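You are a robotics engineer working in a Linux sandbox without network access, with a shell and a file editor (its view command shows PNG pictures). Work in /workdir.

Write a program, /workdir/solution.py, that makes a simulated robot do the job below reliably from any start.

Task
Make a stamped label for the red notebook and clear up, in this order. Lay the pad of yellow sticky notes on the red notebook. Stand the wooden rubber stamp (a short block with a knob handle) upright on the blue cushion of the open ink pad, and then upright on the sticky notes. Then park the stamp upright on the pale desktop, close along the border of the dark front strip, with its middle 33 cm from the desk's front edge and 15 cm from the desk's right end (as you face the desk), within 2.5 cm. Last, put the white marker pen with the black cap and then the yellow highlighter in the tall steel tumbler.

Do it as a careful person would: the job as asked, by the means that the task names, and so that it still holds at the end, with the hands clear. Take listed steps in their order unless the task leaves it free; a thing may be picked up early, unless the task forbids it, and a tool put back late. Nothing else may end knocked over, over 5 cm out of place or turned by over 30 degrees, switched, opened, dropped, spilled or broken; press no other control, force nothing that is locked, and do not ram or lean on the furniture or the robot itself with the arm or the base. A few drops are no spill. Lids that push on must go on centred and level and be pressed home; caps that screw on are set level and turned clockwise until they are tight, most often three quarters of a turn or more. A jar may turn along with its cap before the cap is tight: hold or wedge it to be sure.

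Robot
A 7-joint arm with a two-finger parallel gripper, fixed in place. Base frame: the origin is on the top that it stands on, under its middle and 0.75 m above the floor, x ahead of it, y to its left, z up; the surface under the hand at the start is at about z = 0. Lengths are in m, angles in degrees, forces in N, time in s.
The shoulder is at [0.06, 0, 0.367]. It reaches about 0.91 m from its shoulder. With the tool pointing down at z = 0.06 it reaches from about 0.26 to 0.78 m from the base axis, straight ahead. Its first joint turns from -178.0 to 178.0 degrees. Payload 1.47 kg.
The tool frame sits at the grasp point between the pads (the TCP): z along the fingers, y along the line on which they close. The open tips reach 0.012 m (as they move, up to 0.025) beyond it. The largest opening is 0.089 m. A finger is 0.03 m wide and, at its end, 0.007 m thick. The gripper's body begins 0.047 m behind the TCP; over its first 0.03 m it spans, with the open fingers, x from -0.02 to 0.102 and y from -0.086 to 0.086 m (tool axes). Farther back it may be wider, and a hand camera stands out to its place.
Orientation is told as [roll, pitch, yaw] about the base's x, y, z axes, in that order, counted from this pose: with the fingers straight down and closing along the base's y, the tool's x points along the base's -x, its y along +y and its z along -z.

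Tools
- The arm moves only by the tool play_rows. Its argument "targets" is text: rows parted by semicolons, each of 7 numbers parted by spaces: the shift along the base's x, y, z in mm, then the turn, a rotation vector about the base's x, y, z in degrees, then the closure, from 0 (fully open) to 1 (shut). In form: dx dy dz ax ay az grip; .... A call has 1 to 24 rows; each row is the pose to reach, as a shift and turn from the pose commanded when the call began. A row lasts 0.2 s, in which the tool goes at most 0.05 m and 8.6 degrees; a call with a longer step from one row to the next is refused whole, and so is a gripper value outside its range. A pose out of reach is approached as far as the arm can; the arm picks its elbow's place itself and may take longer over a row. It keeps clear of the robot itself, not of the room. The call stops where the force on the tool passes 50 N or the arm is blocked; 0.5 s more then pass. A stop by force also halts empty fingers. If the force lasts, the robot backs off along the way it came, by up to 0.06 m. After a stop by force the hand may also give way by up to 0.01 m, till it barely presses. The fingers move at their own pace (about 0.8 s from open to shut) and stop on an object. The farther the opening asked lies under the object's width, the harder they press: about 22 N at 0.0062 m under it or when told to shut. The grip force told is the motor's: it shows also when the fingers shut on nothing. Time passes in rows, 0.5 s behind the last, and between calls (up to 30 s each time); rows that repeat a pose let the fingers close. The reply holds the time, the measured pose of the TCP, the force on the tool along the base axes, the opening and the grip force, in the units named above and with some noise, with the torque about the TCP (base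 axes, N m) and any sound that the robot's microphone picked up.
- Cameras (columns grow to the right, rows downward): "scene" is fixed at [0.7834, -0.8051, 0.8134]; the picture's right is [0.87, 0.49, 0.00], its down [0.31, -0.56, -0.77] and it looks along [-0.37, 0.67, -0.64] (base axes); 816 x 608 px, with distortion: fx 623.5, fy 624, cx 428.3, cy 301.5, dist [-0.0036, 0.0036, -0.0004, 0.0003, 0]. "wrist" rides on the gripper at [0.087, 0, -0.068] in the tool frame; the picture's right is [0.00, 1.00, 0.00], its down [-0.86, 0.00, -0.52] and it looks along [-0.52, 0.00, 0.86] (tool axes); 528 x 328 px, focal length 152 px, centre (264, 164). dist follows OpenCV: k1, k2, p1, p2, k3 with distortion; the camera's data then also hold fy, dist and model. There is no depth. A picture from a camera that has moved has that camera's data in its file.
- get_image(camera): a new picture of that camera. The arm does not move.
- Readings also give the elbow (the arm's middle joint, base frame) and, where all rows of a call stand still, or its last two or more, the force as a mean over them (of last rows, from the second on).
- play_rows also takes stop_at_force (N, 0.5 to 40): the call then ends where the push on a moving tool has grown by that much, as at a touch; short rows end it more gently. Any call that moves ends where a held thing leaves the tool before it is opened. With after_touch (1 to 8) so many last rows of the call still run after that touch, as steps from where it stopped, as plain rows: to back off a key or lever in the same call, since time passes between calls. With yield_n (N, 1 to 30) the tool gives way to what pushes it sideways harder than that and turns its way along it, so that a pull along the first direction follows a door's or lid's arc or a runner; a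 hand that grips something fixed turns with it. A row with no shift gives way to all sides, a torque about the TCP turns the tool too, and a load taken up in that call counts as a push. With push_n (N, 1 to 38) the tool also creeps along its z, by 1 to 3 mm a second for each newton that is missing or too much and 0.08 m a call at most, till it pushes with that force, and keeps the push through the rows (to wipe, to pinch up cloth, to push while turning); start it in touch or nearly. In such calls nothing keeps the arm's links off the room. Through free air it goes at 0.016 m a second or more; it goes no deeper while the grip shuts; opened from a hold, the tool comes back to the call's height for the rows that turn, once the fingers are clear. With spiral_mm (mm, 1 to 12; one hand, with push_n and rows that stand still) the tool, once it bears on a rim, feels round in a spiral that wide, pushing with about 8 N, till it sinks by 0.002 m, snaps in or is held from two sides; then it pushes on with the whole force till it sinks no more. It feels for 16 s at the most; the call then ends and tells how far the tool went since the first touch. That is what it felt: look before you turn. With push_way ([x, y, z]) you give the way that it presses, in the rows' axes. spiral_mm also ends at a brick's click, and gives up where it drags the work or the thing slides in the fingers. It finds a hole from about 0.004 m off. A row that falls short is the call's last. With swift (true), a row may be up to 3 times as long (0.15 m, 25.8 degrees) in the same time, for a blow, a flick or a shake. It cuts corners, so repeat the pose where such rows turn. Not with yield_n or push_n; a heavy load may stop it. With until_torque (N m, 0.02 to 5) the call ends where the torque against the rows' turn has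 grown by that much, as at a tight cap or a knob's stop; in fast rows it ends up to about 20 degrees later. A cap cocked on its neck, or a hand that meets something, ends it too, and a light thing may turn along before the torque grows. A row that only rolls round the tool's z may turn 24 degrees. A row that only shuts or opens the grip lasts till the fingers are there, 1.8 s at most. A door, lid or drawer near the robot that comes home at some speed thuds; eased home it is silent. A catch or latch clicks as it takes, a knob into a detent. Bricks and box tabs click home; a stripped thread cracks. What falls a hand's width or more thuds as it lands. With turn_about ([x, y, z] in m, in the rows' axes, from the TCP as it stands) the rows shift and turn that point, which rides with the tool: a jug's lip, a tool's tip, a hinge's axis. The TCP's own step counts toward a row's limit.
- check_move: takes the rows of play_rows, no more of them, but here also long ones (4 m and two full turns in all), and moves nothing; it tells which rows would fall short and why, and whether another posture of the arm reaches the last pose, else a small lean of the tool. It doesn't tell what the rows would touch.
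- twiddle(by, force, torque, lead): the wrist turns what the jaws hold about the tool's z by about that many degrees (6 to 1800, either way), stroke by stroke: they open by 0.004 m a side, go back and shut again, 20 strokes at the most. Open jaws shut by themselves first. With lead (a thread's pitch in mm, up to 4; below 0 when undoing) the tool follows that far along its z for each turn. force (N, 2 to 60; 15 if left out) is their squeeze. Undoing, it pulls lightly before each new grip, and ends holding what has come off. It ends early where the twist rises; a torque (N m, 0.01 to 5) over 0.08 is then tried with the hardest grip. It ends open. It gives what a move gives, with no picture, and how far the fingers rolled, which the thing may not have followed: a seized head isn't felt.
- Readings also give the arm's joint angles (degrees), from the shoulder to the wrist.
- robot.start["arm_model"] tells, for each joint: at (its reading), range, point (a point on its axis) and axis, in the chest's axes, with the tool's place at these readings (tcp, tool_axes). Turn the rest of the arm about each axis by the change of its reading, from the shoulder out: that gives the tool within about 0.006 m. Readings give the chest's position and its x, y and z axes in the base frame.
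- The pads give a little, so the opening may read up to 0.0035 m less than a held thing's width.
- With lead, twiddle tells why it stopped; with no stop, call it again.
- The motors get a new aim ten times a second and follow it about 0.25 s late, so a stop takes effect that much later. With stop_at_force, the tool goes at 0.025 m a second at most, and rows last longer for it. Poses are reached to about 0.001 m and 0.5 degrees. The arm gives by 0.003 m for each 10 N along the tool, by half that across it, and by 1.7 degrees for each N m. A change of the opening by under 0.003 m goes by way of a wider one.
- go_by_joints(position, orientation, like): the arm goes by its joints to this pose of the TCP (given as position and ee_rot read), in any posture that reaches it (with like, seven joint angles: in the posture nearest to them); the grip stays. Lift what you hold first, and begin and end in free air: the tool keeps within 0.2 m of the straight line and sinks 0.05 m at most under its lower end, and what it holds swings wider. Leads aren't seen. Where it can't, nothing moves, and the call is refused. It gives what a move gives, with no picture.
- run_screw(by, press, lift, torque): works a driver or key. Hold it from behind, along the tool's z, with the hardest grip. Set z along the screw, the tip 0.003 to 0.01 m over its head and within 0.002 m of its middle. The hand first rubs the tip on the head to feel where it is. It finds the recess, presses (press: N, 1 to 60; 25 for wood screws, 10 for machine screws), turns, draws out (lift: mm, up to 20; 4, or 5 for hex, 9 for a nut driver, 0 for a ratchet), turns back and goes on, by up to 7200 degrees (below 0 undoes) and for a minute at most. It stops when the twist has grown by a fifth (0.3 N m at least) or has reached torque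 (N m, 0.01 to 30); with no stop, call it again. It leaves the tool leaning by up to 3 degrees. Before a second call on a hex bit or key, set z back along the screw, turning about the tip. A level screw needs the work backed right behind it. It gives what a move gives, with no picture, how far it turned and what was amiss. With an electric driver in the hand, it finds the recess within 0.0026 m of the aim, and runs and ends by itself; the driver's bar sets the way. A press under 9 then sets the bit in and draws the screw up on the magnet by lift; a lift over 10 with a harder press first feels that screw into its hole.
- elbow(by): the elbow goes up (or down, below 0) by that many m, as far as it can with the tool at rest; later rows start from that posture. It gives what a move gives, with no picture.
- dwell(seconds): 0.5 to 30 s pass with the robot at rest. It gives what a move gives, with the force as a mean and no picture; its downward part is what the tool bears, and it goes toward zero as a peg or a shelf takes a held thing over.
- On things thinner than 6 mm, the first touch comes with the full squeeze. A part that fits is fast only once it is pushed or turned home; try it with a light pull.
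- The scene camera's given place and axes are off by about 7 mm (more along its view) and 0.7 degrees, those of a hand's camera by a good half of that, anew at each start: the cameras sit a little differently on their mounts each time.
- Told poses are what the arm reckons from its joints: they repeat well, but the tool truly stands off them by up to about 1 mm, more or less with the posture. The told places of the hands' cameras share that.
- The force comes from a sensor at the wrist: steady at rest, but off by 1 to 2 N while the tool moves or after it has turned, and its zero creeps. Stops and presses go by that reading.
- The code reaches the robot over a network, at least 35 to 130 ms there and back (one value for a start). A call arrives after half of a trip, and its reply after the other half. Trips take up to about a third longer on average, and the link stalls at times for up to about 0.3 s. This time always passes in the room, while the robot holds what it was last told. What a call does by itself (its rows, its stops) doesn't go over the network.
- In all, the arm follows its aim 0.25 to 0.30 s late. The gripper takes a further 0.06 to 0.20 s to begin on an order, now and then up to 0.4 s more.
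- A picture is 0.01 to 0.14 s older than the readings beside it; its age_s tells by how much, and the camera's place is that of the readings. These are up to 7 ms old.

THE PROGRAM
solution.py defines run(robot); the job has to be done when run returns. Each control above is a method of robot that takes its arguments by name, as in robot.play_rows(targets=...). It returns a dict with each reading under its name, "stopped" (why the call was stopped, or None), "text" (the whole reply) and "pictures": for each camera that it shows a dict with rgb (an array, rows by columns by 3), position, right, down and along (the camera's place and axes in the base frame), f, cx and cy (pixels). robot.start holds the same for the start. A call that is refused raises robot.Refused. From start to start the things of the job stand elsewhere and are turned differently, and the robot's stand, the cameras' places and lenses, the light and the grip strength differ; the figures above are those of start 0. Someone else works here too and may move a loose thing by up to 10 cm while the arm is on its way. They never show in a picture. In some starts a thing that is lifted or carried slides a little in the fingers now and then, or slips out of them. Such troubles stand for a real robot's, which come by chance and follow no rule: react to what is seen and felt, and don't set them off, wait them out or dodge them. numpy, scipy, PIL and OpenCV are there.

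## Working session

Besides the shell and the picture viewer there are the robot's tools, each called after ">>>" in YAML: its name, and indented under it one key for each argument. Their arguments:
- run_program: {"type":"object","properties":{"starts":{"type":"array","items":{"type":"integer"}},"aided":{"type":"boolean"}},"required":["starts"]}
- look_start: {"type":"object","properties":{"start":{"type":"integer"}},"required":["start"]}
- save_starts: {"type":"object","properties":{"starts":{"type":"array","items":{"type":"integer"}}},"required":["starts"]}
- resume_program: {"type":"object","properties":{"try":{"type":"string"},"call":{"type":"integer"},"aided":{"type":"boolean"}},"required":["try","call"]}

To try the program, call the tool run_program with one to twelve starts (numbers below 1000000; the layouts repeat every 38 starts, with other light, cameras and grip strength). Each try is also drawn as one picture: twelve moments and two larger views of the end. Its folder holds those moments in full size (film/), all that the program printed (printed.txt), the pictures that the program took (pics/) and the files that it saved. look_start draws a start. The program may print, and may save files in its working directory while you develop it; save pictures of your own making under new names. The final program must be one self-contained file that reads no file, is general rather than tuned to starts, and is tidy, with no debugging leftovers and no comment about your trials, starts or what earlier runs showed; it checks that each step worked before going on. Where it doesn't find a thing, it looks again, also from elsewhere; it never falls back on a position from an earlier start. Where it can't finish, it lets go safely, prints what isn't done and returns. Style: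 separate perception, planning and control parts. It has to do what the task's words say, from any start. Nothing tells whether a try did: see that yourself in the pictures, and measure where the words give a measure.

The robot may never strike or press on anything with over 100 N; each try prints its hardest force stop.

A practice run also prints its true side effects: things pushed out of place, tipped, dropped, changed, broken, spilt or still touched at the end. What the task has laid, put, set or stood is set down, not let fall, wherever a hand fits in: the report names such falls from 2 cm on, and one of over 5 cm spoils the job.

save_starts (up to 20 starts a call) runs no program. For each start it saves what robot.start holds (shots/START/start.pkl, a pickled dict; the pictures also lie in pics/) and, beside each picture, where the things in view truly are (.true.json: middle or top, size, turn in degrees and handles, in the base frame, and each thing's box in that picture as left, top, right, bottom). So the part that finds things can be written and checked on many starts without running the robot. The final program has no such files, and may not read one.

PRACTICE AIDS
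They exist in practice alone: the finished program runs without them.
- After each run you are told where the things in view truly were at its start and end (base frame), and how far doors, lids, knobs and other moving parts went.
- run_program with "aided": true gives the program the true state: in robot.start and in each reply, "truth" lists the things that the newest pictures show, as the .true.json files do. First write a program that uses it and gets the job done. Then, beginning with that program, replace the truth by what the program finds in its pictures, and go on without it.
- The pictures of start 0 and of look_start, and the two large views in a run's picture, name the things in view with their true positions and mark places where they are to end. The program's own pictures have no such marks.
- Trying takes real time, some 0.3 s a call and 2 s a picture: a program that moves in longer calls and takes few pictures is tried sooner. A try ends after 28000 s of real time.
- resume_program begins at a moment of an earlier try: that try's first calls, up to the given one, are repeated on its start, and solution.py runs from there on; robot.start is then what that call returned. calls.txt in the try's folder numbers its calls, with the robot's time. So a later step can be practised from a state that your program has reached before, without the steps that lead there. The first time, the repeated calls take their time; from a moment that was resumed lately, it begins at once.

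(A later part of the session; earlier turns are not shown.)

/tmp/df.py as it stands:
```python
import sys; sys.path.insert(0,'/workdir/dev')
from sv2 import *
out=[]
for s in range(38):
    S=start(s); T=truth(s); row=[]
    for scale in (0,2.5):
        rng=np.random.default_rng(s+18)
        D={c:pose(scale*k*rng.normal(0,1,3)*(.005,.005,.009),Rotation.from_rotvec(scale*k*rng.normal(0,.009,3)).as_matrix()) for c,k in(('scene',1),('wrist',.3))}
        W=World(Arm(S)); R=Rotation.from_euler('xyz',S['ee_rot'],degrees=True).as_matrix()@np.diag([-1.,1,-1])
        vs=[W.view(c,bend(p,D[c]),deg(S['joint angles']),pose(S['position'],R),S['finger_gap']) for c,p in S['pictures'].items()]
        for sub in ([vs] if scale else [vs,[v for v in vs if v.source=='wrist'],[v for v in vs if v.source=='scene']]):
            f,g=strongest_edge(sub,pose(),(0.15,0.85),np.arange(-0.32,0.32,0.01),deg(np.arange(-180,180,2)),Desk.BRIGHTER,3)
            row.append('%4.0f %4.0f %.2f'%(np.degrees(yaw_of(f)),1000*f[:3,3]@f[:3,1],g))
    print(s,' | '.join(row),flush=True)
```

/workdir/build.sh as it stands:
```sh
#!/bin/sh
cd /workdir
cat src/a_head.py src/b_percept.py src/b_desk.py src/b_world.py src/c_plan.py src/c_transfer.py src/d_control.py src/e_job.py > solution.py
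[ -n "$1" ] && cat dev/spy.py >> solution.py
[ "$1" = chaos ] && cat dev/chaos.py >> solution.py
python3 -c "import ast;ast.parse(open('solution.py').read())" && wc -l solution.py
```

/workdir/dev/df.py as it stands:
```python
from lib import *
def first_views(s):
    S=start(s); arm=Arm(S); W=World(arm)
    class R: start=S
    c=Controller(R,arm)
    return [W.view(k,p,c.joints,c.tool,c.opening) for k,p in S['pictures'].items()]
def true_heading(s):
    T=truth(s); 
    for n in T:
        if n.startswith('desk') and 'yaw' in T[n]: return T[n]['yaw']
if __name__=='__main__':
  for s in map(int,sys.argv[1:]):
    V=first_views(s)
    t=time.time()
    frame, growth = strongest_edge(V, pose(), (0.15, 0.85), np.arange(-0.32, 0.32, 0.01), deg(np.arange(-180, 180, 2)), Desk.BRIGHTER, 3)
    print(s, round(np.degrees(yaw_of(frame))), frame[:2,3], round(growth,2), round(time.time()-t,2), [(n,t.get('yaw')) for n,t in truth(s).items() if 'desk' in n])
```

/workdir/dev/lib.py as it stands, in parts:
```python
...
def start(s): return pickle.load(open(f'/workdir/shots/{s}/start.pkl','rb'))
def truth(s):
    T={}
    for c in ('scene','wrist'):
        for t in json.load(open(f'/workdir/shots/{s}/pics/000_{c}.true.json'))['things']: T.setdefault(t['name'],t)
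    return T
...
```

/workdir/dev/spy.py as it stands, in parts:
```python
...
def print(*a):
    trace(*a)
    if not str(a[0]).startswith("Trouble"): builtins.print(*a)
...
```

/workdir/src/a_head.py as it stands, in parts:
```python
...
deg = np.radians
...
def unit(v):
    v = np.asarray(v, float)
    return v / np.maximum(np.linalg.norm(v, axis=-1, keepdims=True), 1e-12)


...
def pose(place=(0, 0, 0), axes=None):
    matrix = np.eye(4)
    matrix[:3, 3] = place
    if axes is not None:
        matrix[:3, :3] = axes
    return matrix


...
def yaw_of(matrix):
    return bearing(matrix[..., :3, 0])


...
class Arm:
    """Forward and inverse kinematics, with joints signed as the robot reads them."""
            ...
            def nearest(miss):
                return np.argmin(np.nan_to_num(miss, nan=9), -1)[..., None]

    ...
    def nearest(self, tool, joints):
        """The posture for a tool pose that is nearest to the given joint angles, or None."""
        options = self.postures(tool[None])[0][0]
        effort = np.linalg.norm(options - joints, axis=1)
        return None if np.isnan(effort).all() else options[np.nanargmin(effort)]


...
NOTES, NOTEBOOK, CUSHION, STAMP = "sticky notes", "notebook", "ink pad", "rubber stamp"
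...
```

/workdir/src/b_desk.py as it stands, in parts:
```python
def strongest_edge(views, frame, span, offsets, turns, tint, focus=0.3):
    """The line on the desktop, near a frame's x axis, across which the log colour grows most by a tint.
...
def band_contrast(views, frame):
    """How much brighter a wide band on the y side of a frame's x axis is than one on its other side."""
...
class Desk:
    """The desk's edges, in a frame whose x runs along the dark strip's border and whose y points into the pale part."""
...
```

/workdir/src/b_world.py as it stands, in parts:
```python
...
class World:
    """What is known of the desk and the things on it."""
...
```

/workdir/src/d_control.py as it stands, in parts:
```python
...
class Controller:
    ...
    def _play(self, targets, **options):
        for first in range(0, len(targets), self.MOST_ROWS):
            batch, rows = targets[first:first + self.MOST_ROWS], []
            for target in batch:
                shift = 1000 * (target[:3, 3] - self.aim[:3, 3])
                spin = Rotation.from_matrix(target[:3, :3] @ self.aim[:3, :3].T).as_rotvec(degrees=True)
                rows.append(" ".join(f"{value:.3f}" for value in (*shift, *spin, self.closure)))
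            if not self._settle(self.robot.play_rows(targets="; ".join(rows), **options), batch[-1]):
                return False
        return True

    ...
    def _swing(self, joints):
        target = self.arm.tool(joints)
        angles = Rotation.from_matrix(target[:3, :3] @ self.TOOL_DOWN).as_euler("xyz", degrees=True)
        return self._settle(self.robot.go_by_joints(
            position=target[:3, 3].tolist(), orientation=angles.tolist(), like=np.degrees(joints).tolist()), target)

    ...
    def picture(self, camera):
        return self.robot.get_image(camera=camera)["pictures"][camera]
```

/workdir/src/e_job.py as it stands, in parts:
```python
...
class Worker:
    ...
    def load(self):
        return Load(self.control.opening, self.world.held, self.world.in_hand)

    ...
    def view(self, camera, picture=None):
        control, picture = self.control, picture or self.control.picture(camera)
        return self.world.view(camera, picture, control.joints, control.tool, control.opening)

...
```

```bash
cd /workdir/dev; export OMP_NUM_THREADS=1 OPENBLAS_NUM_THREADS=1; grep -n "Grip(\|width" ../src/c_transfer.py | head -20; cat > df6.py <<'E'
from df import *
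import glob
from multiprocessing import Pool
def run_views(d,s,n=8):
    S=start(s if os.path.exists(f'/workdir/shots/{s}') else s%38); arm=Arm(S); W=World(arm); q=deg(S['joint angles']); V=[]
    files=sorted(glob.glob(d+'/pics/*.json'),key=lambda f:(f.split('/')[-1][:3],'scene' in f))
    for f in [f for f in files if 'true' not in f][:n]:
        p=json.load(open(f)); p['rgb']=cv2.imread(f[:-4]+'png')[...,::-1]; src='wrist' if 'wrist' in f else 'scene'
        if src=='wrist':
            al,dn=np.array(p['along']),np.array(p['down']); z=unit(-.52*dn+.86*al); x=unit(-.86*dn-.52*al)
            tool=pose(np.array(p['position'])-.087*x+.068*z,Rotation.from_matrix(np.column_stack([x,np.cross(z,x),z])).as_matrix())
            q2=arm.nearest(tool,q); q=q if q2 is None else q2
        V.append(W.view(src,p,q,tool,.01 if V[1:] else .089))
    return V
def one(d):
    s=int(d.split('start')[-1]); V=run_views(d,s); h=truth(s%38)[STAMP]['yaw']; t=time.time(); o=[]
    for W in (V[:2],V):
        E=[strongest_edge(W, pose(), (0.15, 0.85), np.arange(-0.32, 0.32, 0.01), turns, Desk.BRIGHTER, 3) for turns in deg(np.arange(-180, 180, 2)).reshape(-1, 10)]
        r=np.array([(abs((np.degrees(yaw_of(f))-h+180)%360-180), f[:3,3]@f[:3,1], g, max(g,0)*band_contrast(W,f)) for f,g in E]); k=r[:,3].argmax()
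        o+=[r[r[:,0]<=6,3].max(initial=0)/max(r[r[:,0]>15,3].max(),1e-3),*r[k,:3]]
    return [s]+o+[time.time()-t]
if __name__=='__main__':
    D=[d for d in sorted(glob.glob('/workdir/runs/0[2-4]*_start*')) if len(glob.glob(d+'/pics/*.json'))>8 and os.path.exists(d+'/pics/000_wrist.json')]
    with Pool(2) as p: R=np.array(p.map(one,D))
    print(len(R)); print(R.min(0).round(2)); print(R.max(0).round(2)); print(R[np.argsort(R[:,1])[:5]].round(2)); print(R[np.argsort(R[:,5])[:5]].round(2)); print(R[R[:,0]==219].round(2))
E
time python3 df6.py
```

```text
6:def pinch(spot, azimuth, tilt, flip, width, depth):
9:    ahead = fingertip(width) * np.sin(tilt) - corner * np.cos(tilt)
10:    drop = fingertip(width) * np.cos(tilt) + FINGER_HALF_WIDTH * abs(np.sin(tilt))
41:    knob, width = apply(place, KNOB_HEIGHT * Z[None])[0], HELD_WIDTH[STAMP]
42:    found = [(pinch(knob, bearing(-place[:3, 2]) + skew, tilt, flip, width, depth),
46:    return clear_of(carried(place, thing_spheres(STAMP)[:-2]), (opening, width), found)
64:    length, width, _ = SIZE[name]
68:        depth = width / 2 - GROUND_GAP - (opening / 2 + 0.003) * abs(np.sin(lean))
70:        yield (frame @ pinch(np.zeros(3), 0.0, tilt, flip, width, depth),
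76:    opening, width = OPEN_WIDTH[name], HELD_WIDTH[name]
78:        ways = [(opening, width, list(pen_grips(name, place, opening, deg(skews))))
81:        ways = [(opening, width, list(notes_grips(place)))]
83:        ways = [(opening, width, list(standing_grips(place)))]
85:        ways = [(0.052, width, knob_grips(place, 0.052))]
88:    return [(opening, width, *map(np.array, zip(*found))) for opening, width, found in ways if found]
93:    length, width, height = SIZE[name]
97:        return [place[:3, 3] + width / 2 * Z + part * length * place[:3, 0] for part in (-0.42, -0.25, 0.25, 0.42)]
98:    return [apply(place, BLOCK_HEIGHT / 2 * Z[None])[0] + width / 2 * Z] if abs(place[2, 1]) > 0.9 else []
205:        length, width, _ = SIZE[load.name]
214:            middle = first[:3] - (first[3] + width / 2 + 0.004) * push - (length / 2 - 0.012) * along
137
[ 9.    1.95  0.   -0.09  0.47  2.05  0.   -0.11  0.54  0.8 ]
[225.     9.65   4.    -0.04   1.    12.27   2.    -0.04   1.     1.65]
[[109.     1.95   0.    -0.07   0.7    2.61   0.    -0.07   0.72   1.31]
 [129.     2.03   0.    -0.08   0.77   2.77   0.    -0.09   0.81   0.88]
 [116.     2.05   0.    -0.09   0.75   2.85   0.    -0.09   0.71   0.83]
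 [220.     2.11   0.    -0.07   0.76   3.03   0.    -0.07   0.74   1.07]
 [140.     2.21   0.    -0.08   0.58   3.04   0.    -0.08   0.58   1.52]]
[[142.     2.47   1.    -0.07   0.88   2.05   1.    -0.07   0.82   1.49]
 [193.     2.66   0.    -0.07   0.68   2.16   0.    -0.07   0.66   0.86]
 [180.     3.11   1.    -0.06   0.88   2.25   1.    -0.06   0.82   1.13]
 [109.     1.95   0.    -0.07   0.7    2.61   0.    -0.07   0.72   1.31]
 [155.     2.73   0.    -0.08   0.73   2.65   0.    -0.08   0.71   0.95]]
[[219.     3.04   0.    -0.08   0.54   4.54   0.    -0.08   0.61   0.8 ]]
real	1m35.483s
user	2m52.819s
sys	0m8.142s
```

```bash
cd /workdir; grep -n "def obstacles" -A12 src/c_plan.py; ./build.sh; python3 dev/unused.py; md5sum solution.py; wc -l solution.py; awk 'length>120' solution.py | wc -l; python3 -c "import solution"
```

```text
89:    def obstacles(self, *ignored):
90-        """What to keep clear of; fingers may come close to what an ignored thing lies on."""
91-        places, desk = self.world.places(), self.world.desk
92-        loose = [centre for name, place in places.items() if name in HELD_WIDTH
93-                 for centre in apply(place, thing_spheres(name)[:, :3])]
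94-        prisms = STAND + ([desk.clutter(loose)] if desk else [])
95-        if TUMBLER not in places:
96-            prisms.append(Prism(pose(), (2, 2), 0, 0, SIZE[TUMBLER][2]))
97-        sinks = {base: 0.002 if (name, base) == (STAMP, CUSHION) else 0.004
98-                 for name in ignored if name in HELD_WIDTH for base in self.world.beneath(name)}
99-        for name, place in places.items():
100-            if name not in ignored:
101-                prisms += thing_prisms(name, shifted(place, -sinks.get(name, 0) * Z))
2434 solution.py
def run
local approaches {'place'}
local approaches {'place'}
94ebee3b55067bd1016714080a8fc4d8  solution.py
2434 solution.py
0
```

>>> run_program:
  starts: [226,227,228,229,230,231,232,233,234,235,236,257]

```text
start 226: the program ran to its end; ended at 280 s after 166 calls; force stops 0; side effects: none; picture: runs/048_start226/film.png
truly, at the start (base frame, m): sticky notes middle [0.786, 0.426, 0.005], turned 115.0 degrees; notebook middle [0.497, 0.125, 0.007], turned -3.0 degrees; rubber stamp middle [0.715, 0.275, 0.039], turned 45.0 degrees; ink pad top [0.479, 0.568, 0.014], turned 98.0 degrees; marker pen middle [0.359, 0.343, 0.009], turned -13.0 degrees; steel tumbler middle [0.274, 0.162, 0.08], turned -132.0 degrees; highlighter middle [0.159, 0.166, 0.009], turned 59.0 degrees; rechargeable cell middle [0.215, 0.475, 0.007], turned 50.0 degrees; rechargeable cell middle [0.189, 0.471, 0.007], turned 39.0 degrees; rechargeable cell middle [0.222, 0.518, 0.007], turned 36.0 degrees
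truly, at the end (base frame, m): sticky notes middle [0.502, 0.124, 0.018], turned -4.0 degrees; notebook middle [0.497, 0.125, 0.007], turned -3.0 degrees; rubber stamp middle [0.607, 0.524, 0.039], turned -134.0 degrees; ink pad top [0.479, 0.568, 0.014], turned 98.0 degrees; desk right wing top [0.057, 0.085, 0.0], turned 45.0 degrees; steel tumbler middle [0.274, 0.162, 0.08], turned -132.0 degrees
truly, parts that move: disc write button slides from 0 (shut) to 2 (open) mm: -0 at the start, -0 to -0 on the way, -0 at the end; right charger spring contact slides from 0 (shut) to 4 (open) mm: -0 at the start, -0 to -0 on the way, -0 at the end; left charger spring contact slides from 0 (shut) to 4 (open) mm: -0 at the start, -0 to -0 on the way, -0 at the end; white disc case lid turns from 0 (shut) to 170 (open) degrees: -0 at the start, -0 to -0 on the way, -0 at the end; black disc case lid turns from 0 (shut) to 170 (open) degrees: -0 at the start, -0 to -0 on the way, -0 at the end; disc writer lid turns from 0 (shut) to 100 (open) degrees: -0 at the start, -0 to -0 on the way, -0 at the end
Trouble: the rubber stamp slipped out of the fingers.

start 227: the program ran to its end; ended at 306 s after 197 calls; force stops 0; side effects: none; picture: runs/048_start227/film.png
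truly, at the start (base frame, m): sticky notes middle [0.799, -0.343, 0.005], turned -113.0 degrees; notebook middle [0.372, -0.288, 0.007], turned 139.0 degrees; rubber stamp middle [0.608, -0.193, 0.039], turned 0.0 degrees; ink pad top [0.635, 0.114, 0.014], turned 101.0 degrees; marker pen middle [0.379, -0.068, 0.009], turned 179.0 degrees; steel tumbler middle [0.558, -0.05, 0.08], turned -20.0 degrees; highlighter middle [0.183, -0.019, 0.009], turned -96.0 degrees
truly, at the end (base frame, m): sticky notes middle [0.37, -0.286, 0.018], turned -151.0 degrees; notebook middle [0.372, -0.288, 0.007], turned 139.0 degrees; rubber stamp middle [0.7, -0.06, 0.039], turned -1.0 degrees; ink pad top [0.635, 0.114, 0.014], turned 101.0 degrees; marker pen middle [0.559, -0.037, 0.071], turned -113.0 degrees; steel tumbler middle [0.558, -0.05, 0.08], turned -20.0 degrees
truly, parts that move: black disc case lid turns from 0 (shut) to 170 (open) degrees: -0 at the start, -0 to -0 on the way, -0 at the end; right charger spring contact slides from 0 (shut) to 4 (open) mm: -0 at the start, -0 to -0 on the way, -0 at the end; white disc case lid turns from 0 (shut) to 170 (open) degrees: -0 at the start, -0 to -0 on the way, -0 at the end; disc write button slides from 0 (shut) to 2 (open) mm: -0 at the start, -0 to -0 on the way, -0 at the end; left charger spring contact slides from 0 (shut) to 4 (open) mm: -0 at the start, -0 to -0 on the way, -0 at the end; disc writer lid turns from 0 (shut) to 100 (open) degrees: -0 at the start, -0 to -0 on the way, -0 at the end
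Trouble: can't see the highlighter in the fingers.

start 228: the program ran to its end; ended at 273 s after 175 calls; force stops 0; side effects: none; picture: runs/048_start228/film.png
truly, at the start (base frame, m): sticky notes middle [0.655, -0.348, 0.005], turned 160.0 degrees; notebook middle [0.453, -0.243, 0.007], turned 99.0 degrees; rubber stamp middle [0.756, -0.152, 0.039], turned 0.0 degrees; ink pad top [0.713, 0.104, 0.014], turned -150.0 degrees; marker pen middle [0.375, 0.082, 0.009], turned -151.0 degrees; steel tumbler middle [0.516, 0.063, 0.08], turned 106.0 degrees; highlighter middle [0.139, -0.174, 0.009], turned -82.0 degrees; rechargeable cell middle [0.417, 0.199, 0.007], turned -6.0 degrees; rechargeable cell middle [0.438, 0.184, 0.007], turned 5.0 degrees; disc write button middle [0.194, 0.2, 0.032], slid to -0.0 (shut 0.0, open 0.002); rechargeable cell middle [0.473, 0.21, 0.007], turned -9.0 degrees; right charger spring contact middle [0.368, 0.306, 0.02], slid to -0.0 (shut 0.0, open 0.004); left charger spring contact middle [0.332, 0.306, 0.02], slid to -0.0 (shut 0.0, open 0.004); battery charger middle [0.35, 0.289, 0.012], turned 0.0 degrees; rechargeable cell middle [0.457, 0.3, 0.007], turned 24.0 degrees
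truly, at the end (base frame, m): sticky notes middle [0.454, -0.241, 0.018], turned -90.0 degrees; notebook middle [0.453, -0.243, 0.007], turned 99.0 degrees; rubber stamp middle [0.753, -0.059, 0.039], turned 0.0 degrees; ink pad top [0.712, 0.104, 0.014], turned -150.0 degrees; marker pen middle [0.514, 0.064, 0.072], turned 70.0 degrees; steel tumbler middle [0.516, 0.063, 0.08], turned 106.0 degrees
truly, parts that move: disc write button slides from 0 (shut) to 2 (open) mm: -0 at the start, -0 to -0 on the way, -0 at the end; right charger spring contact slides from 0 (shut) to 4 (open) mm: -0 at the start, -0 to -0 on the way, -0 at the end; left charger spring contact slides from 0 (shut) to 4 (open) mm: -0 at the start, -0 to -0 on the way, -0 at the end; black disc case lid turns from 0 (shut) to 170 (open) degrees: -0 at the start, -0 to -0 on the way, -0 at the end; white disc case lid turns from 0 (shut) to 170 (open) degrees: -0 at the start, -0 to -0 on the way, -0 at the end; disc writer lid turns from 0 (shut) to 100 (open) degrees: -0 at the start, -0 to -0 on the way, -0 at the end

start 229: the program ran to its end; ended at 269 s after 154 calls; force stops 0; side effects: none; picture: runs/048_start229/film.png
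truly, at the start (base frame, m): sticky notes middle [0.614, -0.363, 0.005], turned 169.0 degrees; notebook middle [0.58, -0.176, 0.007], turned 32.0 degrees; rubber stamp middle [0.838, -0.18, 0.039], turned 0.0 degrees; ink pad top [0.697, 0.11, 0.014], turned -123.0 degrees; marker pen middle [0.559, 0.094, 0.009], turned 55.0 degrees; steel tumbler middle [0.378, 0.123, 0.08], turned 113.0 degrees; highlighter middle [0.293, -0.232, 0.009], turned 83.0 degrees
truly, at the end (base frame, m): sticky notes middle [0.58, -0.175, 0.018], turned -148.0 degrees; notebook middle [0.58, -0.176, 0.007], turned 32.0 degrees; rubber stamp middle [0.799, -0.059, 0.039], turned 0.0 degrees; ink pad top [0.696, 0.11, 0.014], turned -123.0 degrees; desk right wing top [0.1, 0.02, 0.0], turned 0.0 degrees; steel tumbler middle [0.378, 0.123, 0.08], turned 113.0 degrees
truly, parts that move: disc write button slides from 0 (shut) to 2 (open) mm: -0 at the start, -0 to -0 on the way, -0 at the end; black disc case lid turns from 0 (shut) to 170 (open) degrees: -0 at the start, -0 to -0 on the way, -0 at the end; right charger spring contact slides from 0 (shut) to 4 (open) mm: -0 at the start, -0 to -0 on the way, -0 at the end; white disc case lid turns from 0 (shut) to 170 (open) degrees: -0 at the start, -0 to -0 on the way, -0 at the end; disc writer lid turns from 0 (shut) to 100 (open) degrees: -0 at the start, -0 to -0 on the way, -0 at the end; left charger spring contact slides from 0 (shut) to 4 (open) mm: -0 at the start, -0 to -0 on the way, -0 at the end

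start 230: the program ran to its end; ended at 323 s after 188 calls; force stops 0; side effects: none; picture: runs/048_start230/film.png
truly, at the start (base frame, m): sticky notes middle [0.871, -0.123, 0.005], turned 9.0 degrees; notebook middle [0.486, -0.223, 0.007], turned -63.0 degrees; rubber stamp middle [0.844, -0.247, 0.039], turned 0.0 degrees; ink pad top [0.649, 0.071, 0.014], turned -109.0 degrees; desk right wing top [0.1, 0.02, 0.0], turned 0.0 degrees; marker pen middle [0.378, 0.079, 0.009], turned 113.0 degrees; steel tumbler middle [0.524, -0.026, 0.08], turned 124.0 degrees; highlighter middle [0.159, -0.222, 0.009], turned 71.0 degrees; disc write button middle [0.244, 0.2, 0.032], slid to -0.0 (shut 0.0, open 0.002); disc writer lid middle [0.19, 0.293, 0.048], turned to -0.0 degrees (shut 0.0, open 100.0); left charger spring contact middle [0.382, 0.306, 0.02], slid to -0.0 (shut 0.0, open 0.004); right charger spring contact middle [0.418, 0.306, 0.02], slid to -0.0 (shut 0.0, open 0.004); battery charger middle [0.4, 0.289, 0.012], turned 0.0 degrees; rechargeable cell middle [0.467, 0.199, 0.007], turned -6.0 degrees; rechargeable cell middle [0.488, 0.184, 0.007], turned 5.0 degrees
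truly, at the end (base frame, m): sticky notes middle [0.489, -0.227, 0.018], turned 97.0 degrees; notebook middle [0.486, -0.223, 0.007], turned -63.0 degrees; rubber stamp middle [0.799, -0.059, 0.039], turned -180.0 degrees; ink pad top [0.65, 0.072, 0.014], turned -109.0 degrees; desk right wing top [0.1, 0.02, 0.0], turned 0.0 degrees; marker pen middle [0.525, -0.03, 0.072], turned -50.0 degrees; steel tumbler middle [0.524, -0.026, 0.08], turned 124.0 degrees; highlighter middle [0.515, -0.011, 0.065], turned 72.0 degrees
truly, parts that move: disc write button slides from 0 (shut) to 2 (open) mm: -0 at the start, -0 to -0 on the way, -0 at the end; disc writer lid turns from 0 (shut) to 100 (open) degrees: -0 at the start, -0 to -0 on the way, -0 at the end; left charger spring contact slides from 0 (shut) to 4 (open) mm: -0 at the start, -0 to -0 on the way, -0 at the end; right charger spring contact slides from 0 (shut) to 4 (open) mm: -0 at the start, -0 to -0 on the way, -0 at the end; black disc case lid turns from 0 (shut) to 170 (open) degrees: -0 at the start, -0 to -0 on the way, -0 at the end; white disc case lid turns from 0 (shut) to 170 (open) degrees: -0 at the start, -0 to -0 on the way, -0 at the end
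Trouble: the marker pen slipped out of the fingers.
Trouble: the highlighter slipped out of the fingers.

start 231: the program ran to its end; ended at 271 s after 171 calls; force stops 0; side effects: none; picture: runs/048_start231/film.png
truly, at the start (base frame, m): sticky notes middle [0.888, -0.133, 0.005], turned -98.0 degrees; notebook middle [0.556, -0.139, 0.007], turned -115.0 degrees; rubber stamp middle [0.752, -0.175, 0.039], turned 0.0 degrees; ink pad top [0.693, 0.027, 0.014], turned -3.0 degrees; desk right wing top [0.1, 0.02, 0.0], turned 0.0 degrees; marker pen middle [0.273, 0.06, 0.009], turned 151.0 degrees; steel tumbler middle [0.506, 0.037, 0.08], turned -104.0 degrees; highlighter middle [0.233, -0.301, 0.009], turned 132.0 degrees
truly, at the end (base frame, m): sticky notes middle [0.554, -0.142, 0.018], turned 145.0 degrees; notebook middle [0.556, -0.139, 0.007], turned -115.0 degrees; rubber stamp middle [0.8, -0.058, 0.039], turned 179.0 degrees; ink pad top [0.693, 0.027, 0.014], turned -3.0 degrees; desk right wing top [0.1, 0.02, 0.0], turned 0.0 degrees; marker pen middle [0.499, 0.049, 0.072], turned -61.0 degrees; steel tumbler middle [0.506, 0.037, 0.08], turned -104.0 degrees; highlighter middle [0.499, 0.02, 0.065], turned 105.0 degrees
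truly, parts that move: disc write button slides from 0 (shut) to 2 (open) mm: -0 at the start, -0 to -0 on the way, -0 at the end; right charger spring contact slides from 0 (shut) to 4 (open) mm: -0 at the start, -0 to -0 on the way, -0 at the end; white disc case lid turns from 0 (shut) to 170 (open) degrees: -0 at the start, -0 to -0 on the way, -0 at the end; black disc case lid turns from 0 (shut) to 170 (open) degrees: -0 at the start, -0 to -0 on the way, -0 at the end; left charger spring contact slides from 0 (shut) to 4 (open) mm: -0 at the start, -0 to -0 on the way, -0 at the end; disc writer lid turns from 0 (shut) to 100 (open) degrees: -0 at the start, -0 to -0 on the way, -0 at the end

start 232: the program ran to its end; ended at 257 s after 157 calls; force stops 0; side effects: none; picture: runs/048_start232/film.png
truly, at the start (base frame, m): sticky notes middle [0.73, -0.114, 0.005], turned 157.0 degrees; notebook middle [0.536, -0.168, 0.007], turned -135.0 degrees; rubber stamp middle [0.688, -0.333, 0.039], turned 0.0 degrees; ink pad top [0.853, 0.09, 0.014], turned -114.0 degrees; desk right wing top [0.15, 0.02, 0.0], turned 0.0 degrees; marker pen middle [0.313, 0.088, 0.009], turned -140.0 degrees; steel tumbler middle [0.618, 0.112, 0.08], turned -120.0 degrees; highlighter middle [0.201, -0.196, 0.009], turned 89.0 degrees; disc write button middle [0.294, 0.2, 0.032], slid to -0.0 (shut 0.0, open 0.002)
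truly, at the end (base frame, m): sticky notes middle [0.536, -0.171, 0.018], turned 135.0 degrees; notebook middle [0.536, -0.168, 0.007], turned -135.0 degrees; rubber stamp middle [0.849, -0.057, 0.039], turned -175.0 degrees; ink pad top [0.852, 0.09, 0.014], turned -114.0 degrees; desk right wing top [0.15, 0.02, 0.0], turned 0.0 degrees; steel tumbler middle [0.618, 0.112, 0.08], turned -119.0 degrees; highlighter middle [0.605, 0.125, 0.065], turned 71.0 degrees
truly, parts that move: disc write button slides from 0 (shut) to 2 (open) mm: -0 at the start, -0 to -0 on the way, -0 at the end; right charger spring contact slides from 0 (shut) to 4 (open) mm: -0 at the start, -0 to -0 on the way, -0 at the end; left charger spring contact slides from 0 (shut) to 4 (open) mm: -0 at the start, -0 to -0 on the way, -0 at the end; black disc case lid turns from 0 (shut) to 170 (open) degrees: -0 at the start, -0 to -0 on the way, -0 at the end; white disc case lid turns from 0 (shut) to 170 (open) degrees: -0 at the start, -0 to -0 on the way, -0 at the end; disc writer lid turns from 0 (shut) to 100 (open) degrees: -0 at the start, -0 to -0 on the way, -0 at the end

start 233: the program ran to its end; ended at 259 s after 155 calls; force stops 0; side effects: none; picture: runs/048_start233/film.png
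truly, at the start (base frame, m): sticky notes middle [0.742, -0.35, 0.005], turned -91.0 degrees; notebook middle [0.571, -0.221, 0.007], turned -162.0 degrees; rubber stamp middle [0.776, -0.262, 0.039], turned 0.0 degrees; ink pad top [0.873, 0.07, 0.014], turned 82.0 degrees; desk right wing top [0.15, 0.02, 0.0], turned 0.0 degrees; marker pen middle [0.442, -0.014, 0.009], turned 179.0 degrees; steel tumbler middle [0.577, 0.017, 0.08], turned 97.0 degrees; highlighter middle [0.325, -0.083, 0.009], turned -10.0 degrees
truly, at the end (base frame, m): sticky notes middle [0.567, -0.22, 0.018], turned 9.0 degrees; notebook middle [0.571, -0.221, 0.007], turned -162.0 degrees; rubber stamp middle [0.849, -0.061, 0.039], turned -177.0 degrees; ink pad top [0.872, 0.07, 0.014], turned 82.0 degrees; desk right wing top [0.15, 0.02, 0.0], turned 0.0 degrees; marker pen middle [0.567, 0.008, 0.072], turned -132.0 degrees; steel tumbler middle [0.577, 0.017, 0.08], turned 97.0 degrees
truly, parts that move: disc write button slides from 0 (shut) to 2 (open) mm: -0 at the start, -0 to -0 on the way, -0 at the end; right charger spring contact slides from 0 (shut) to 4 (open) mm: -0 at the start, -0 to -0 on the way, -0 at the end; left charger spring contact slides from 0 (shut) to 4 (open) mm: -0 at the start, -0 to -0 on the way, -0 at the end; black disc case lid turns from 0 (shut) to 170 (open) degrees: -0 at the start, -0 to -0 on the way, -0 at the end; white disc case lid turns from 0 (shut) to 170 (open) degrees: -0 at the start, -0 to -0 on the way, -0 at the end; disc writer lid turns from 0 (shut) to 100 (open) degrees: -0 at the start, -0 to -0 on the way, -0 at the end

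start 234: the program ran to its end; ended at 340 s after 225 calls; force stops 0; side effects: none; picture: runs/048_start234/film.png
truly, at the start (base frame, m): sticky notes middle [0.84, -0.233, 0.005], turned -35.0 degrees; notebook middle [0.642, -0.182, 0.007], turned 174.0 degrees; rubber stamp middle [0.783, -0.077, 0.039], turned 0.0 degrees; ink pad top [0.609, 0.074, 0.014], turned -164.0 degrees; desk right wing top [0.1, 0.02, 0.0], turned 0.0 degrees; marker pen middle [0.231, -0.015, 0.009], turned 64.0 degrees; steel tumbler middle [0.337, 0.128, 0.08], turned 37.0 degrees; highlighter middle [0.278, -0.16, 0.009], turned 96.0 degrees; left charger spring contact middle [0.382, 0.306, 0.02], slid to -0.0 (shut 0.0, open 0.004); right charger spring contact middle [0.418, 0.306, 0.02], slid to -0.0 (shut 0.0, open 0.004); disc writer lid middle [0.19, 0.293, 0.048], turned to -0.0 degrees (shut 0.0, open 100.0); disc write button middle [0.244, 0.2, 0.032], slid to -0.0 (shut 0.0, open 0.002); battery charger middle [0.4, 0.289, 0.012], turned 0.0 degrees
truly, at the end (base frame, m): sticky notes middle [0.639, -0.182, 0.018], turned -96.0 degrees; notebook middle [0.642, -0.182, 0.007], turned 174.0 degrees; rubber stamp middle [0.8, -0.058, 0.039], turned 180.0 degrees; ink pad top [0.609, 0.074, 0.014], turned -164.0 degrees; desk right wing top [0.1, 0.02, 0.0], turned 0.0 degrees; steel tumbler middle [0.337, 0.128, 0.08], turned 37.0 degrees; highlighter middle [0.315, 0.136, 0.065], turned -177.0 degrees
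truly, parts that move: left charger spring contact slides from 0 (shut) to 4 (open) mm: -0 at the start, -0 to -0 on the way, -0 at the end; right charger spring contact slides from 0 (shut) to 4 (open) mm: -0 at the start, -0 to -0 on the way, -0 at the end; disc writer lid turns from 0 (shut) to 100 (open) degrees: -0 at the start, -0 to -0 on the way, -0 at the end; disc write button slides from 0 (shut) to 2 (open) mm: -0 at the start, -0 to -0 on the way, -0 at the end; black disc case lid turns from 0 (shut) to 170 (open) degrees: -0 at the start, -0 to -0 on the way, -0 at the end; white disc case lid turns from 0 (shut) to 170 (open) degrees: -0 at the start, -0 to -0 on the way, -0 at the end
Trouble: the sticky notes slipped out of the fingers.
Trouble: the highlighter slipped out of the fingers.
Trouble: the highlighter slipped out of the fingers.

start 235: the program ran to its end; ended at 271 s after 163 calls; force stops 0; side effects: none; picture: runs/048_start235/film.png
truly, at the start (base frame, m): sticky notes middle [0.754, -0.308, 0.005], turned -128.0 degrees; notebook middle [0.45, -0.2, 0.007], turned 0.0 degrees; rubber stamp middle [0.75, -0.078, 0.039], turned 0.0 degrees; ink pad top [0.789, 0.107, 0.014], turned 114.0 degrees; marker pen middle [0.433, 0.017, 0.009], turned -27.0 degrees; steel tumbler middle [0.248, 0.098, 0.08], turned -46.0 degrees; highlighter middle [0.32, -0.203, 0.009], turned -121.0 degrees; right charger spring contact middle [0.368, 0.306, 0.02], slid to -0.0 (shut 0.0, open 0.004); left charger spring contact middle [0.332, 0.306, 0.02], slid to -0.0 (shut 0.0, open 0.004); battery charger middle [0.35, 0.289, 0.012], turned 0.0 degrees; rechargeable cell middle [0.417, 0.199, 0.007], turned -6.0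 degrees; rechargeable cell middle [0.457, 0.3, 0.007], turned 24.0 degrees; rechargeable cell middle [0.438, 0.184, 0.007], turned 5.0 degrees; rechargeable cell middle [0.473, 0.21, 0.007], turned -9.0 degrees; disc write button middle [0.194, 0.2, 0.032], slid to -0.0 (shut 0.0, open 0.002); disc writer lid middle [0.14, 0.293, 0.048], turned to -0.0 degrees (shut 0.0, open 100.0)
truly, at the end (base frame, m): sticky notes middle [0.454, -0.201, 0.018], turned 0.0 degrees; notebook middle [0.45, -0.2, 0.007], turned 0.0 degrees; rubber stamp middle [0.752, -0.06, 0.039], turned 0.0 degrees; ink pad top [0.789, 0.107, 0.014], turned 114.0 degrees; marker pen middle [0.253, 0.099, 0.072], turned -164.0 degrees; steel tumbler middle [0.248, 0.098, 0.08], turned -46.0 degrees; highlighter middle [0.23, 0.109, 0.065], turned 109.0 degrees
truly, parts that move: right charger spring contact slides from 0 (shut) to 4 (open) mm: -0 at the start, -0 to -0 on the way, -0 at the end; left charger spring contact slides from 0 (shut) to 4 (open) mm: -0 at the start, -0 to -0 on the way, -0 at the end; disc write button slides from 0 (shut) to 2 (open) mm: -0 at the start, -0 to -0 on the way, -0 at the end; disc writer lid turns from 0 (shut) to 100 (open) degrees: -0 at the start, -0 to -0 on the way, -0 at the end; black disc case lid turns from 0 (shut) to 170 (open) degrees: -0 at the start, -0 to -0 on the way, -0 at the end; white disc case lid turns from 0 (shut) to 170 (open) degrees: -0 at the start, -0 to -0 on the way, -0 at the end

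start 236: the program ran to its end; ended at 256 s after 156 calls; force stops 0; side effects: none; picture: runs/048_start236/film.png
truly, at the start (base frame, m): sticky notes middle [0.599, -0.182, 0.005], turned 0.0 degrees; notebook middle [0.562, -0.339, 0.007], turned 89.0 degrees; rubber stamp middle [0.655, -0.09, 0.039], turned 0.0 degrees; ink pad top [0.623, 0.02, 0.014], turned -84.0 degrees; desk right wing top [0.1, 0.02, 0.0], turned 0.0 degrees; marker pen middle [0.342, -0.015, 0.009], turned -140.0 degrees; steel tumbler middle [0.496, 0.079, 0.08], turned 106.0 degrees; highlighter middle [0.304, 0.091, 0.009], turned 157.0 degrees
truly, at the end (base frame, m): sticky notes middle [0.563, -0.336, 0.018], turned 0.0 degrees; notebook middle [0.562, -0.339, 0.007], turned 89.0 degrees; rubber stamp middle [0.8, -0.059, 0.039], turned 0.0 degrees; ink pad top [0.623, 0.02, 0.014], turned -84.0 degrees; desk right wing top [0.1, 0.02, 0.0], turned 0.0 degrees; steel tumbler middle [0.496, 0.079, 0.08], turned 106.0 degrees; highlighter middle [0.48, 0.094, 0.065], turned 89.0 degrees
truly, parts that move: disc write button slides from 0 (shut) to 2 (open) mm: -0 at the start, -0 to -0 on the way, -0 at the end; right charger spring contact slides from 0 (shut) to 4 (open) mm: -0 at the start, -0 to -0 on the way, -0 at the end; black disc case lid turns from 0 (shut) to 170 (open) degrees: -0 at the start, -0 to -0 on the way, -0 at the end; white disc case lid turns from 0 (shut) to 170 (open) degrees: -0 at the start, -0 to -0 on the way, -0 at the end; left charger spring contact slides from 0 (shut) to 4 (open) mm: -0 at the start, -0 to -0 on the way, -0 at the end; disc writer lid turns from 0 (shut) to 100 (open) degrees: -0 at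 the start, -0 to -0 on the way, -0 at the end

start 257: the program ran to its end; ended at 281 s after 176 calls; force stops 0; side effects: none; picture: runs/048_start257/film.png
truly, at the start (base frame, m): sticky notes middle [0.741, -0.318, 0.005], turned 91.0 degrees; notebook middle [0.47, -0.091, 0.007], turned -94.0 degrees; rubber stamp middle [0.891, -0.158, 0.039], turned 0.0 degrees; ink pad top [0.657, 0.082, 0.014], turned -174.0 degrees; marker pen middle [0.244, -0.087, 0.009], turned 98.0 degrees; steel tumbler middle [0.365, 0.104, 0.08], turned 150.0 degrees; highlighter middle [0.349, -0.373, 0.009], turned -18.0 degrees
truly, at the end (base frame, m): sticky notes middle [0.471, -0.096, 0.018], turned -173.0 degrees; notebook middle [0.47, -0.091, 0.007], turned -94.0 degrees; rubber stamp middle [0.801, -0.059, 0.039], turned 0.0 degrees; ink pad top [0.658, 0.082, 0.014], turned -174.0 degrees; steel tumbler middle [0.365, 0.104, 0.08], turned 150.0 degrees
truly, parts that move: right charger spring contact slides from 0 (shut) to 4 (open) mm: -0 at the start, -0 to -0 on the way, -0 at the end; disc write button slides from 0 (shut) to 2 (open) mm: -0 at the start, -0 to -0 on the way, -0 at the end; black disc case lid turns from 0 (shut) to 170 (open) degrees: -0 at the start, -0 to -0 on the way, -0 at the end; white disc case lid turns from 0 (shut) to 170 (open) degrees: -0 at the start, -0 to -0 on the way, -0 at the end; left charger spring contact slides from 0 (shut) to 4 (open) mm: -0 at the start, -0 to -0 on the way, -0 at the end; disc writer lid turns from 0 (shut) to 100 (open) degrees: -0 at the start, -0 to -0 on the way, -0 at the end
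Trouble: the marker pen slipped out of the fingers.
```

```bash
cd /workdir/dev; md5sum ../solution.py; cat ver.py; cat > /tmp/ends.txt <<'E'
226 0.479 0.568 0.502 0.124 0.274 0.162
227 0.635 0.114 0.37 -0.286 0.558 -0.05
228 0.712 0.104 0.454 -0.241 0.516 0.063
229 0.696 0.11 0.58 -0.175 0.378 0.123
230 0.65 0.072 0.489 -0.227 0.524 -0.026
231 0.693 0.027 0.554 -0.142 0.506 0.037
232 0.852 0.09 0.536 -0.171 0.618 0.112
233 0.872 0.07 0.567 -0.22 0.577 0.017
234 0.609 0.074 0.639 -0.182 0.337 0.128
235 0.789 0.107 0.454 -0.201 0.248 0.098
236 0.623 0.02 0.563 -0.336 0.496 0.079
257 0.658 0.082 0.471 -0.096 0.365 0.104
E
python3 ver.py 048 226 257; cat ../runs/048_start*/printed.txt | sort | uniq -c
```

```text
94ebee3b55067bd1016714080a8fc4d8  ../solution.py
"""ver.py PREFIX first last : per run, wrist pictures of the stamp released on the pad / on the notes and the last look into the tumbler.
True end positions are read from /tmp/ends.txt lines: start padx pady notesx notesy tumx tumy"""
import sys,cv2,json,glob,numpy as np
pre=sys.argv[1]; rows=[]
ends={int(l.split()[0]):np.array(l.split()[1:],float).reshape(3,2) for l in open('/tmp/ends.txt') if l.strip()}
for s in range(int(sys.argv[2]),int(sys.argv[3])+1):
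    d='/workdir/runs/%s_start%d/pics/'%(pre,s); P=[]
    for f in sorted(glob.glob(d+'*_wrist.json')):
        w=json.load(open(f)); al,dn=np.array(w['along']),np.array(w['down']); z=-.52*dn+.86*al; x=-.86*dn-.52*al
        P.append((f,w,np.array(w['position'])-.087*x+.068*z))
    pad,notes,tum=ends[s]
    def crop(f,w,p,r,txt):
        v=np.array(p)-w['position']; dep=v@w['along']; u=w['cx']+w['f']*(v@w['right'])/dep; q=w['cy']+w['f']*(v@w['down'])/dep
        h=max(14,r*w['f']/dep); im=cv2.imread(f[:-5]+'.png')
        im=cv2.resize(cv2.getRectSubPix(im,(int(2*h),int(2*h)),(float(u),float(q))),(200,200),interpolation=cv2.INTER_CUBIC)
        im=np.clip(255*(im/255.)**.7,0,255).astype(np.uint8)
        cv2.putText(im,'%d %s %s'%(s,txt,f[-14:-11]),(3,14),0,.45,(0,255,0),1); return im
    near=lambda c,r:[k for k,(f,w,t) in enumerate(P) if np.linalg.norm(t[:2]-c)<r and t[2]<0.2]
    # the pictures taken with the fingers at knob height over the base: the second grasp is made on the standing stamp
    low=lambda c,h:[k for k,(f,w,t) in enumerate(P) if np.linalg.norm(t[:2]-c)<.03 and h<t[2]<h+.085]
    a=low(pad,.014); a=a[-1] if a else near(pad,.08)[-1]
    b=[k for k in low(notes,.023) if k>a]; b=b[-1] if b else near(notes,.08)[-1]
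    c=[k for k,(f,w,t) in enumerate(P) if np.linalg.norm(np.array(w['position'][:2])-tum)<.04][-1]
    def above(k,c):
        ks=[j for j in range(max(0,k-3),k) if P[j][1]['position'][2]>.22]
        return ks[-1] if ks else k-1
    a,b=above(a,pad),above(b,notes)
    rows.append(np.hstack([crop(*P[a][:2],[*pad,.04],.075,'pad'),crop(*P[b][:2],[*notes,.05],.075,'notes'),crop(*P[c][:2],[*tum,.15],.04,'cup')]))
while len(rows)%2: rows.append(rows[0]*0)
cv2.imwrite('/tmp/ver.jpg',np.vstack([np.hstack(rows[k:k+2]) for k in range(0,len(rows),2)]),[1,90])
      1 Trouble: can't see the highlighter in the fingers.
      3 Trouble: the highlighter slipped out of the fingers.
      2 Trouble: the marker pen slipped out of the fingers.
      1 Trouble: the rubber stamp slipped out of the fingers.
      1 Trouble: the sticky notes slipped out of the fingers.Traceback (most recent call last):
  File "/workdir/dev/ver.py", line 11, in <module>
    pad,notes,tum=ends[s]
                  ~~~~^^^
KeyError: 237
```

```bash
cd /workdir/dev; sed -i 's/^for s in range(int(sys.argv\[2\]),int(sys.argv\[3\])+1):/for s in [k for k in ends if int(sys.argv[2])<=k<=int(sys.argv[3])]:/' ver.py; python3 ver.py 048 226 257; ls -la /tmp/ver.jpg
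```

```text
-rw-r--r-- 1 agent agent 247575 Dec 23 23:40 /tmp/ver.jpg
```

View /tmp/ver.jpg

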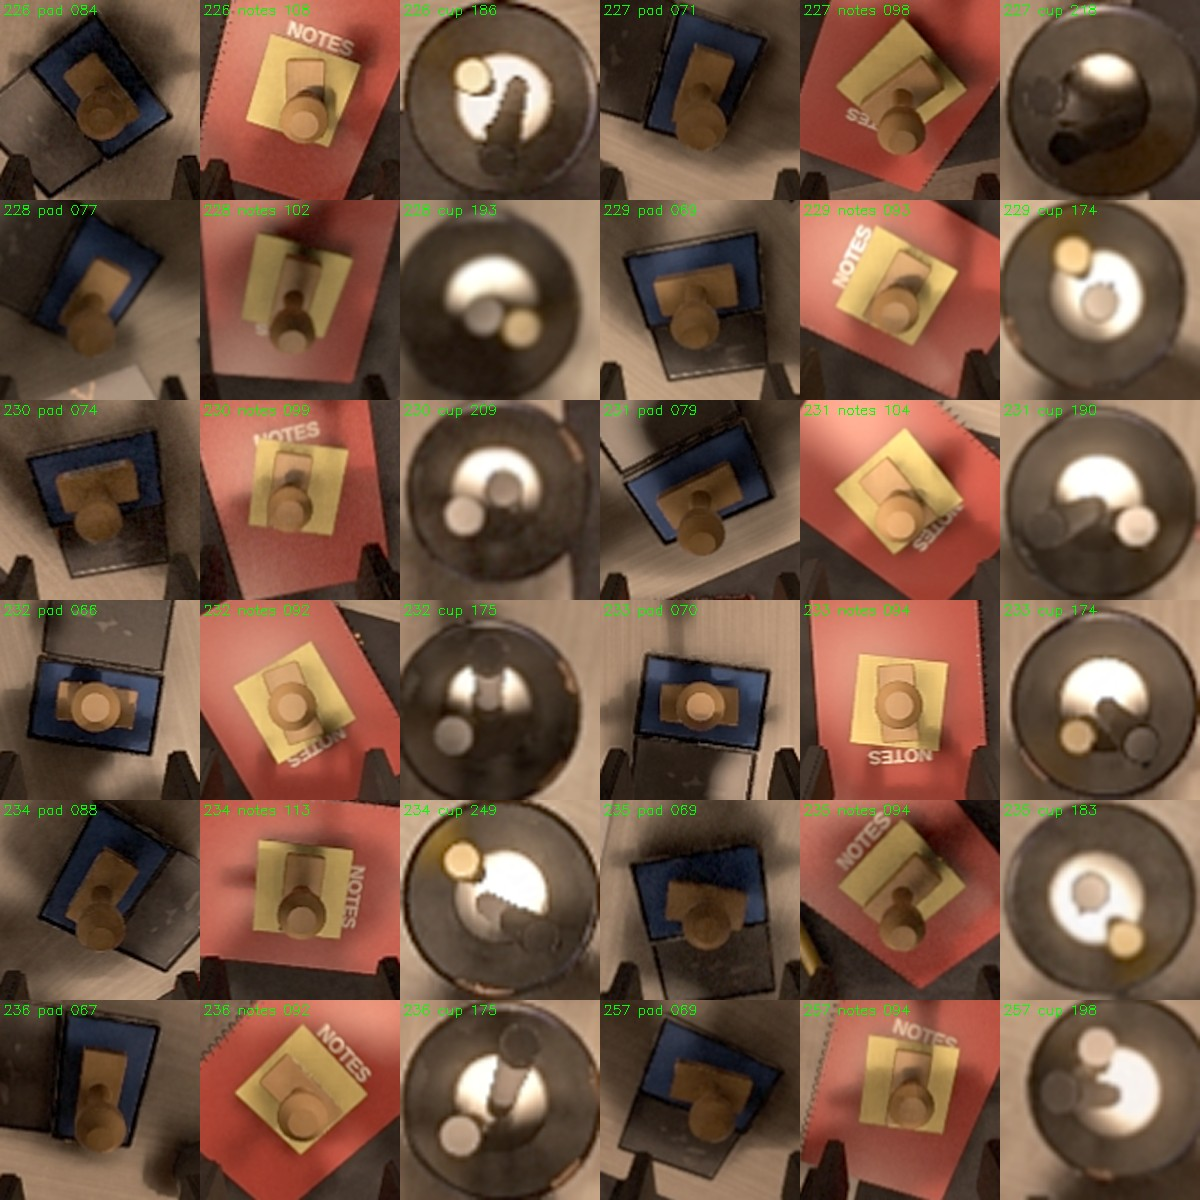

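```bash
cd /workdir/dev; ls ../runs/048_start227/pics/*.png | xargs -n1 basename | paste -sd' ' | sed 's/_wrist.png/w/g; s/_scene.png/s/g' | cut -c200-; tail -62 ../runs/048_start227/calls.txt | paste -sd' ' | sed 's/ s / /g; s/go_by_joints/go/g; s/get_image/img/g; s/play_rows/rows/g'
```

```text
 132w 136w 137s 141w 149w 151w 154w 157w 161w 165w 168w 169s 171w 172s 176w 178w 179s 181w 183w 185w 187w 191w 195w 198w 199s 203w 206w 207s 211w 218w 220w 222w
136 230.9 rows 137 231.0 img 138 232.6 rows 139 233.3 rows 140 235.2 rows 141 235.2 img 142 240.8 go 143 241.9 go 144 241.9 img 145 242.0 img 146 243.8 dwell 147 243.8 img 148 243.9 img 149 246.3 go 150 247.5 rows 151 249.4 go 152 249.5 img 153 250.7 go 154 250.8 img 155 251.1 img 156 252.8 go 157 252.8 img 158 255.2 go 159 255.3 img 160 257.6 go 161 257.7 img 162 260.1 go 163 260.2 img 164 261.8 rows 165 265.2 rows 166 265.2 img 167 266.7 rows 168 267.5 rows 169 268.7 rows 170 268.7 img 171 272.4 go 172 273.3 go 173 273.3 img 174 273.4 img 175 274.8 rows 176 277.5 rows 177 279.1 rows 178 279.1 img 179 280.5 rows 180 281.4 go 181 281.4 img 182 281.5 img 183 283.0 rows 184 285.8 rows 185 289.7 rows 186 289.8 img 187 291.1 rows 188 292.4 rows 189 293.8 rows 190 295.5 go 191 296.7 go 192 296.7 img 193 300.1 go 194 300.1 img 195 303.4 go 196 303.5 img 197 305.7 go
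```

```bash
cd /workdir/dev; python3 sheet.py 048_start227 4 151w 154w 165w 168w 169s 171w 176w 178w 179s 181w 183w 185w 195w 198w 203w 207s 211w 218w; python3 - <<'E'
import cv2,json,numpy as np
out=[]
for n in (151,181,218):
    f='/workdir/runs/048_start227/pics/%03d_wrist'%n; w=json.load(open(f+'.json')); v=np.array([.558,-.05,.15])-w['position']; dep=v@w['along']
    u=w['cx']+w['f']*(v@w['right'])/dep; q=w['cy']+w['f']*(v@w['down'])/dep; h=.042*w['f']/dep
    im=cv2.resize(cv2.getRectSubPix(cv2.imread(f+'.png'),(int(2*h),int(2*h)),(u,q)),(246,246),interpolation=cv2.INTER_CUBIC)
    out.append(np.clip(im*3.5,0,255).astype(np.uint8))
s=cv2.imread('/tmp/ex.jpg'); s[-246:,-738:]=np.hstack(out); cv2.imwrite('/tmp/ex.jpg',s,[1,88])
E
```

```text
(no output)
```

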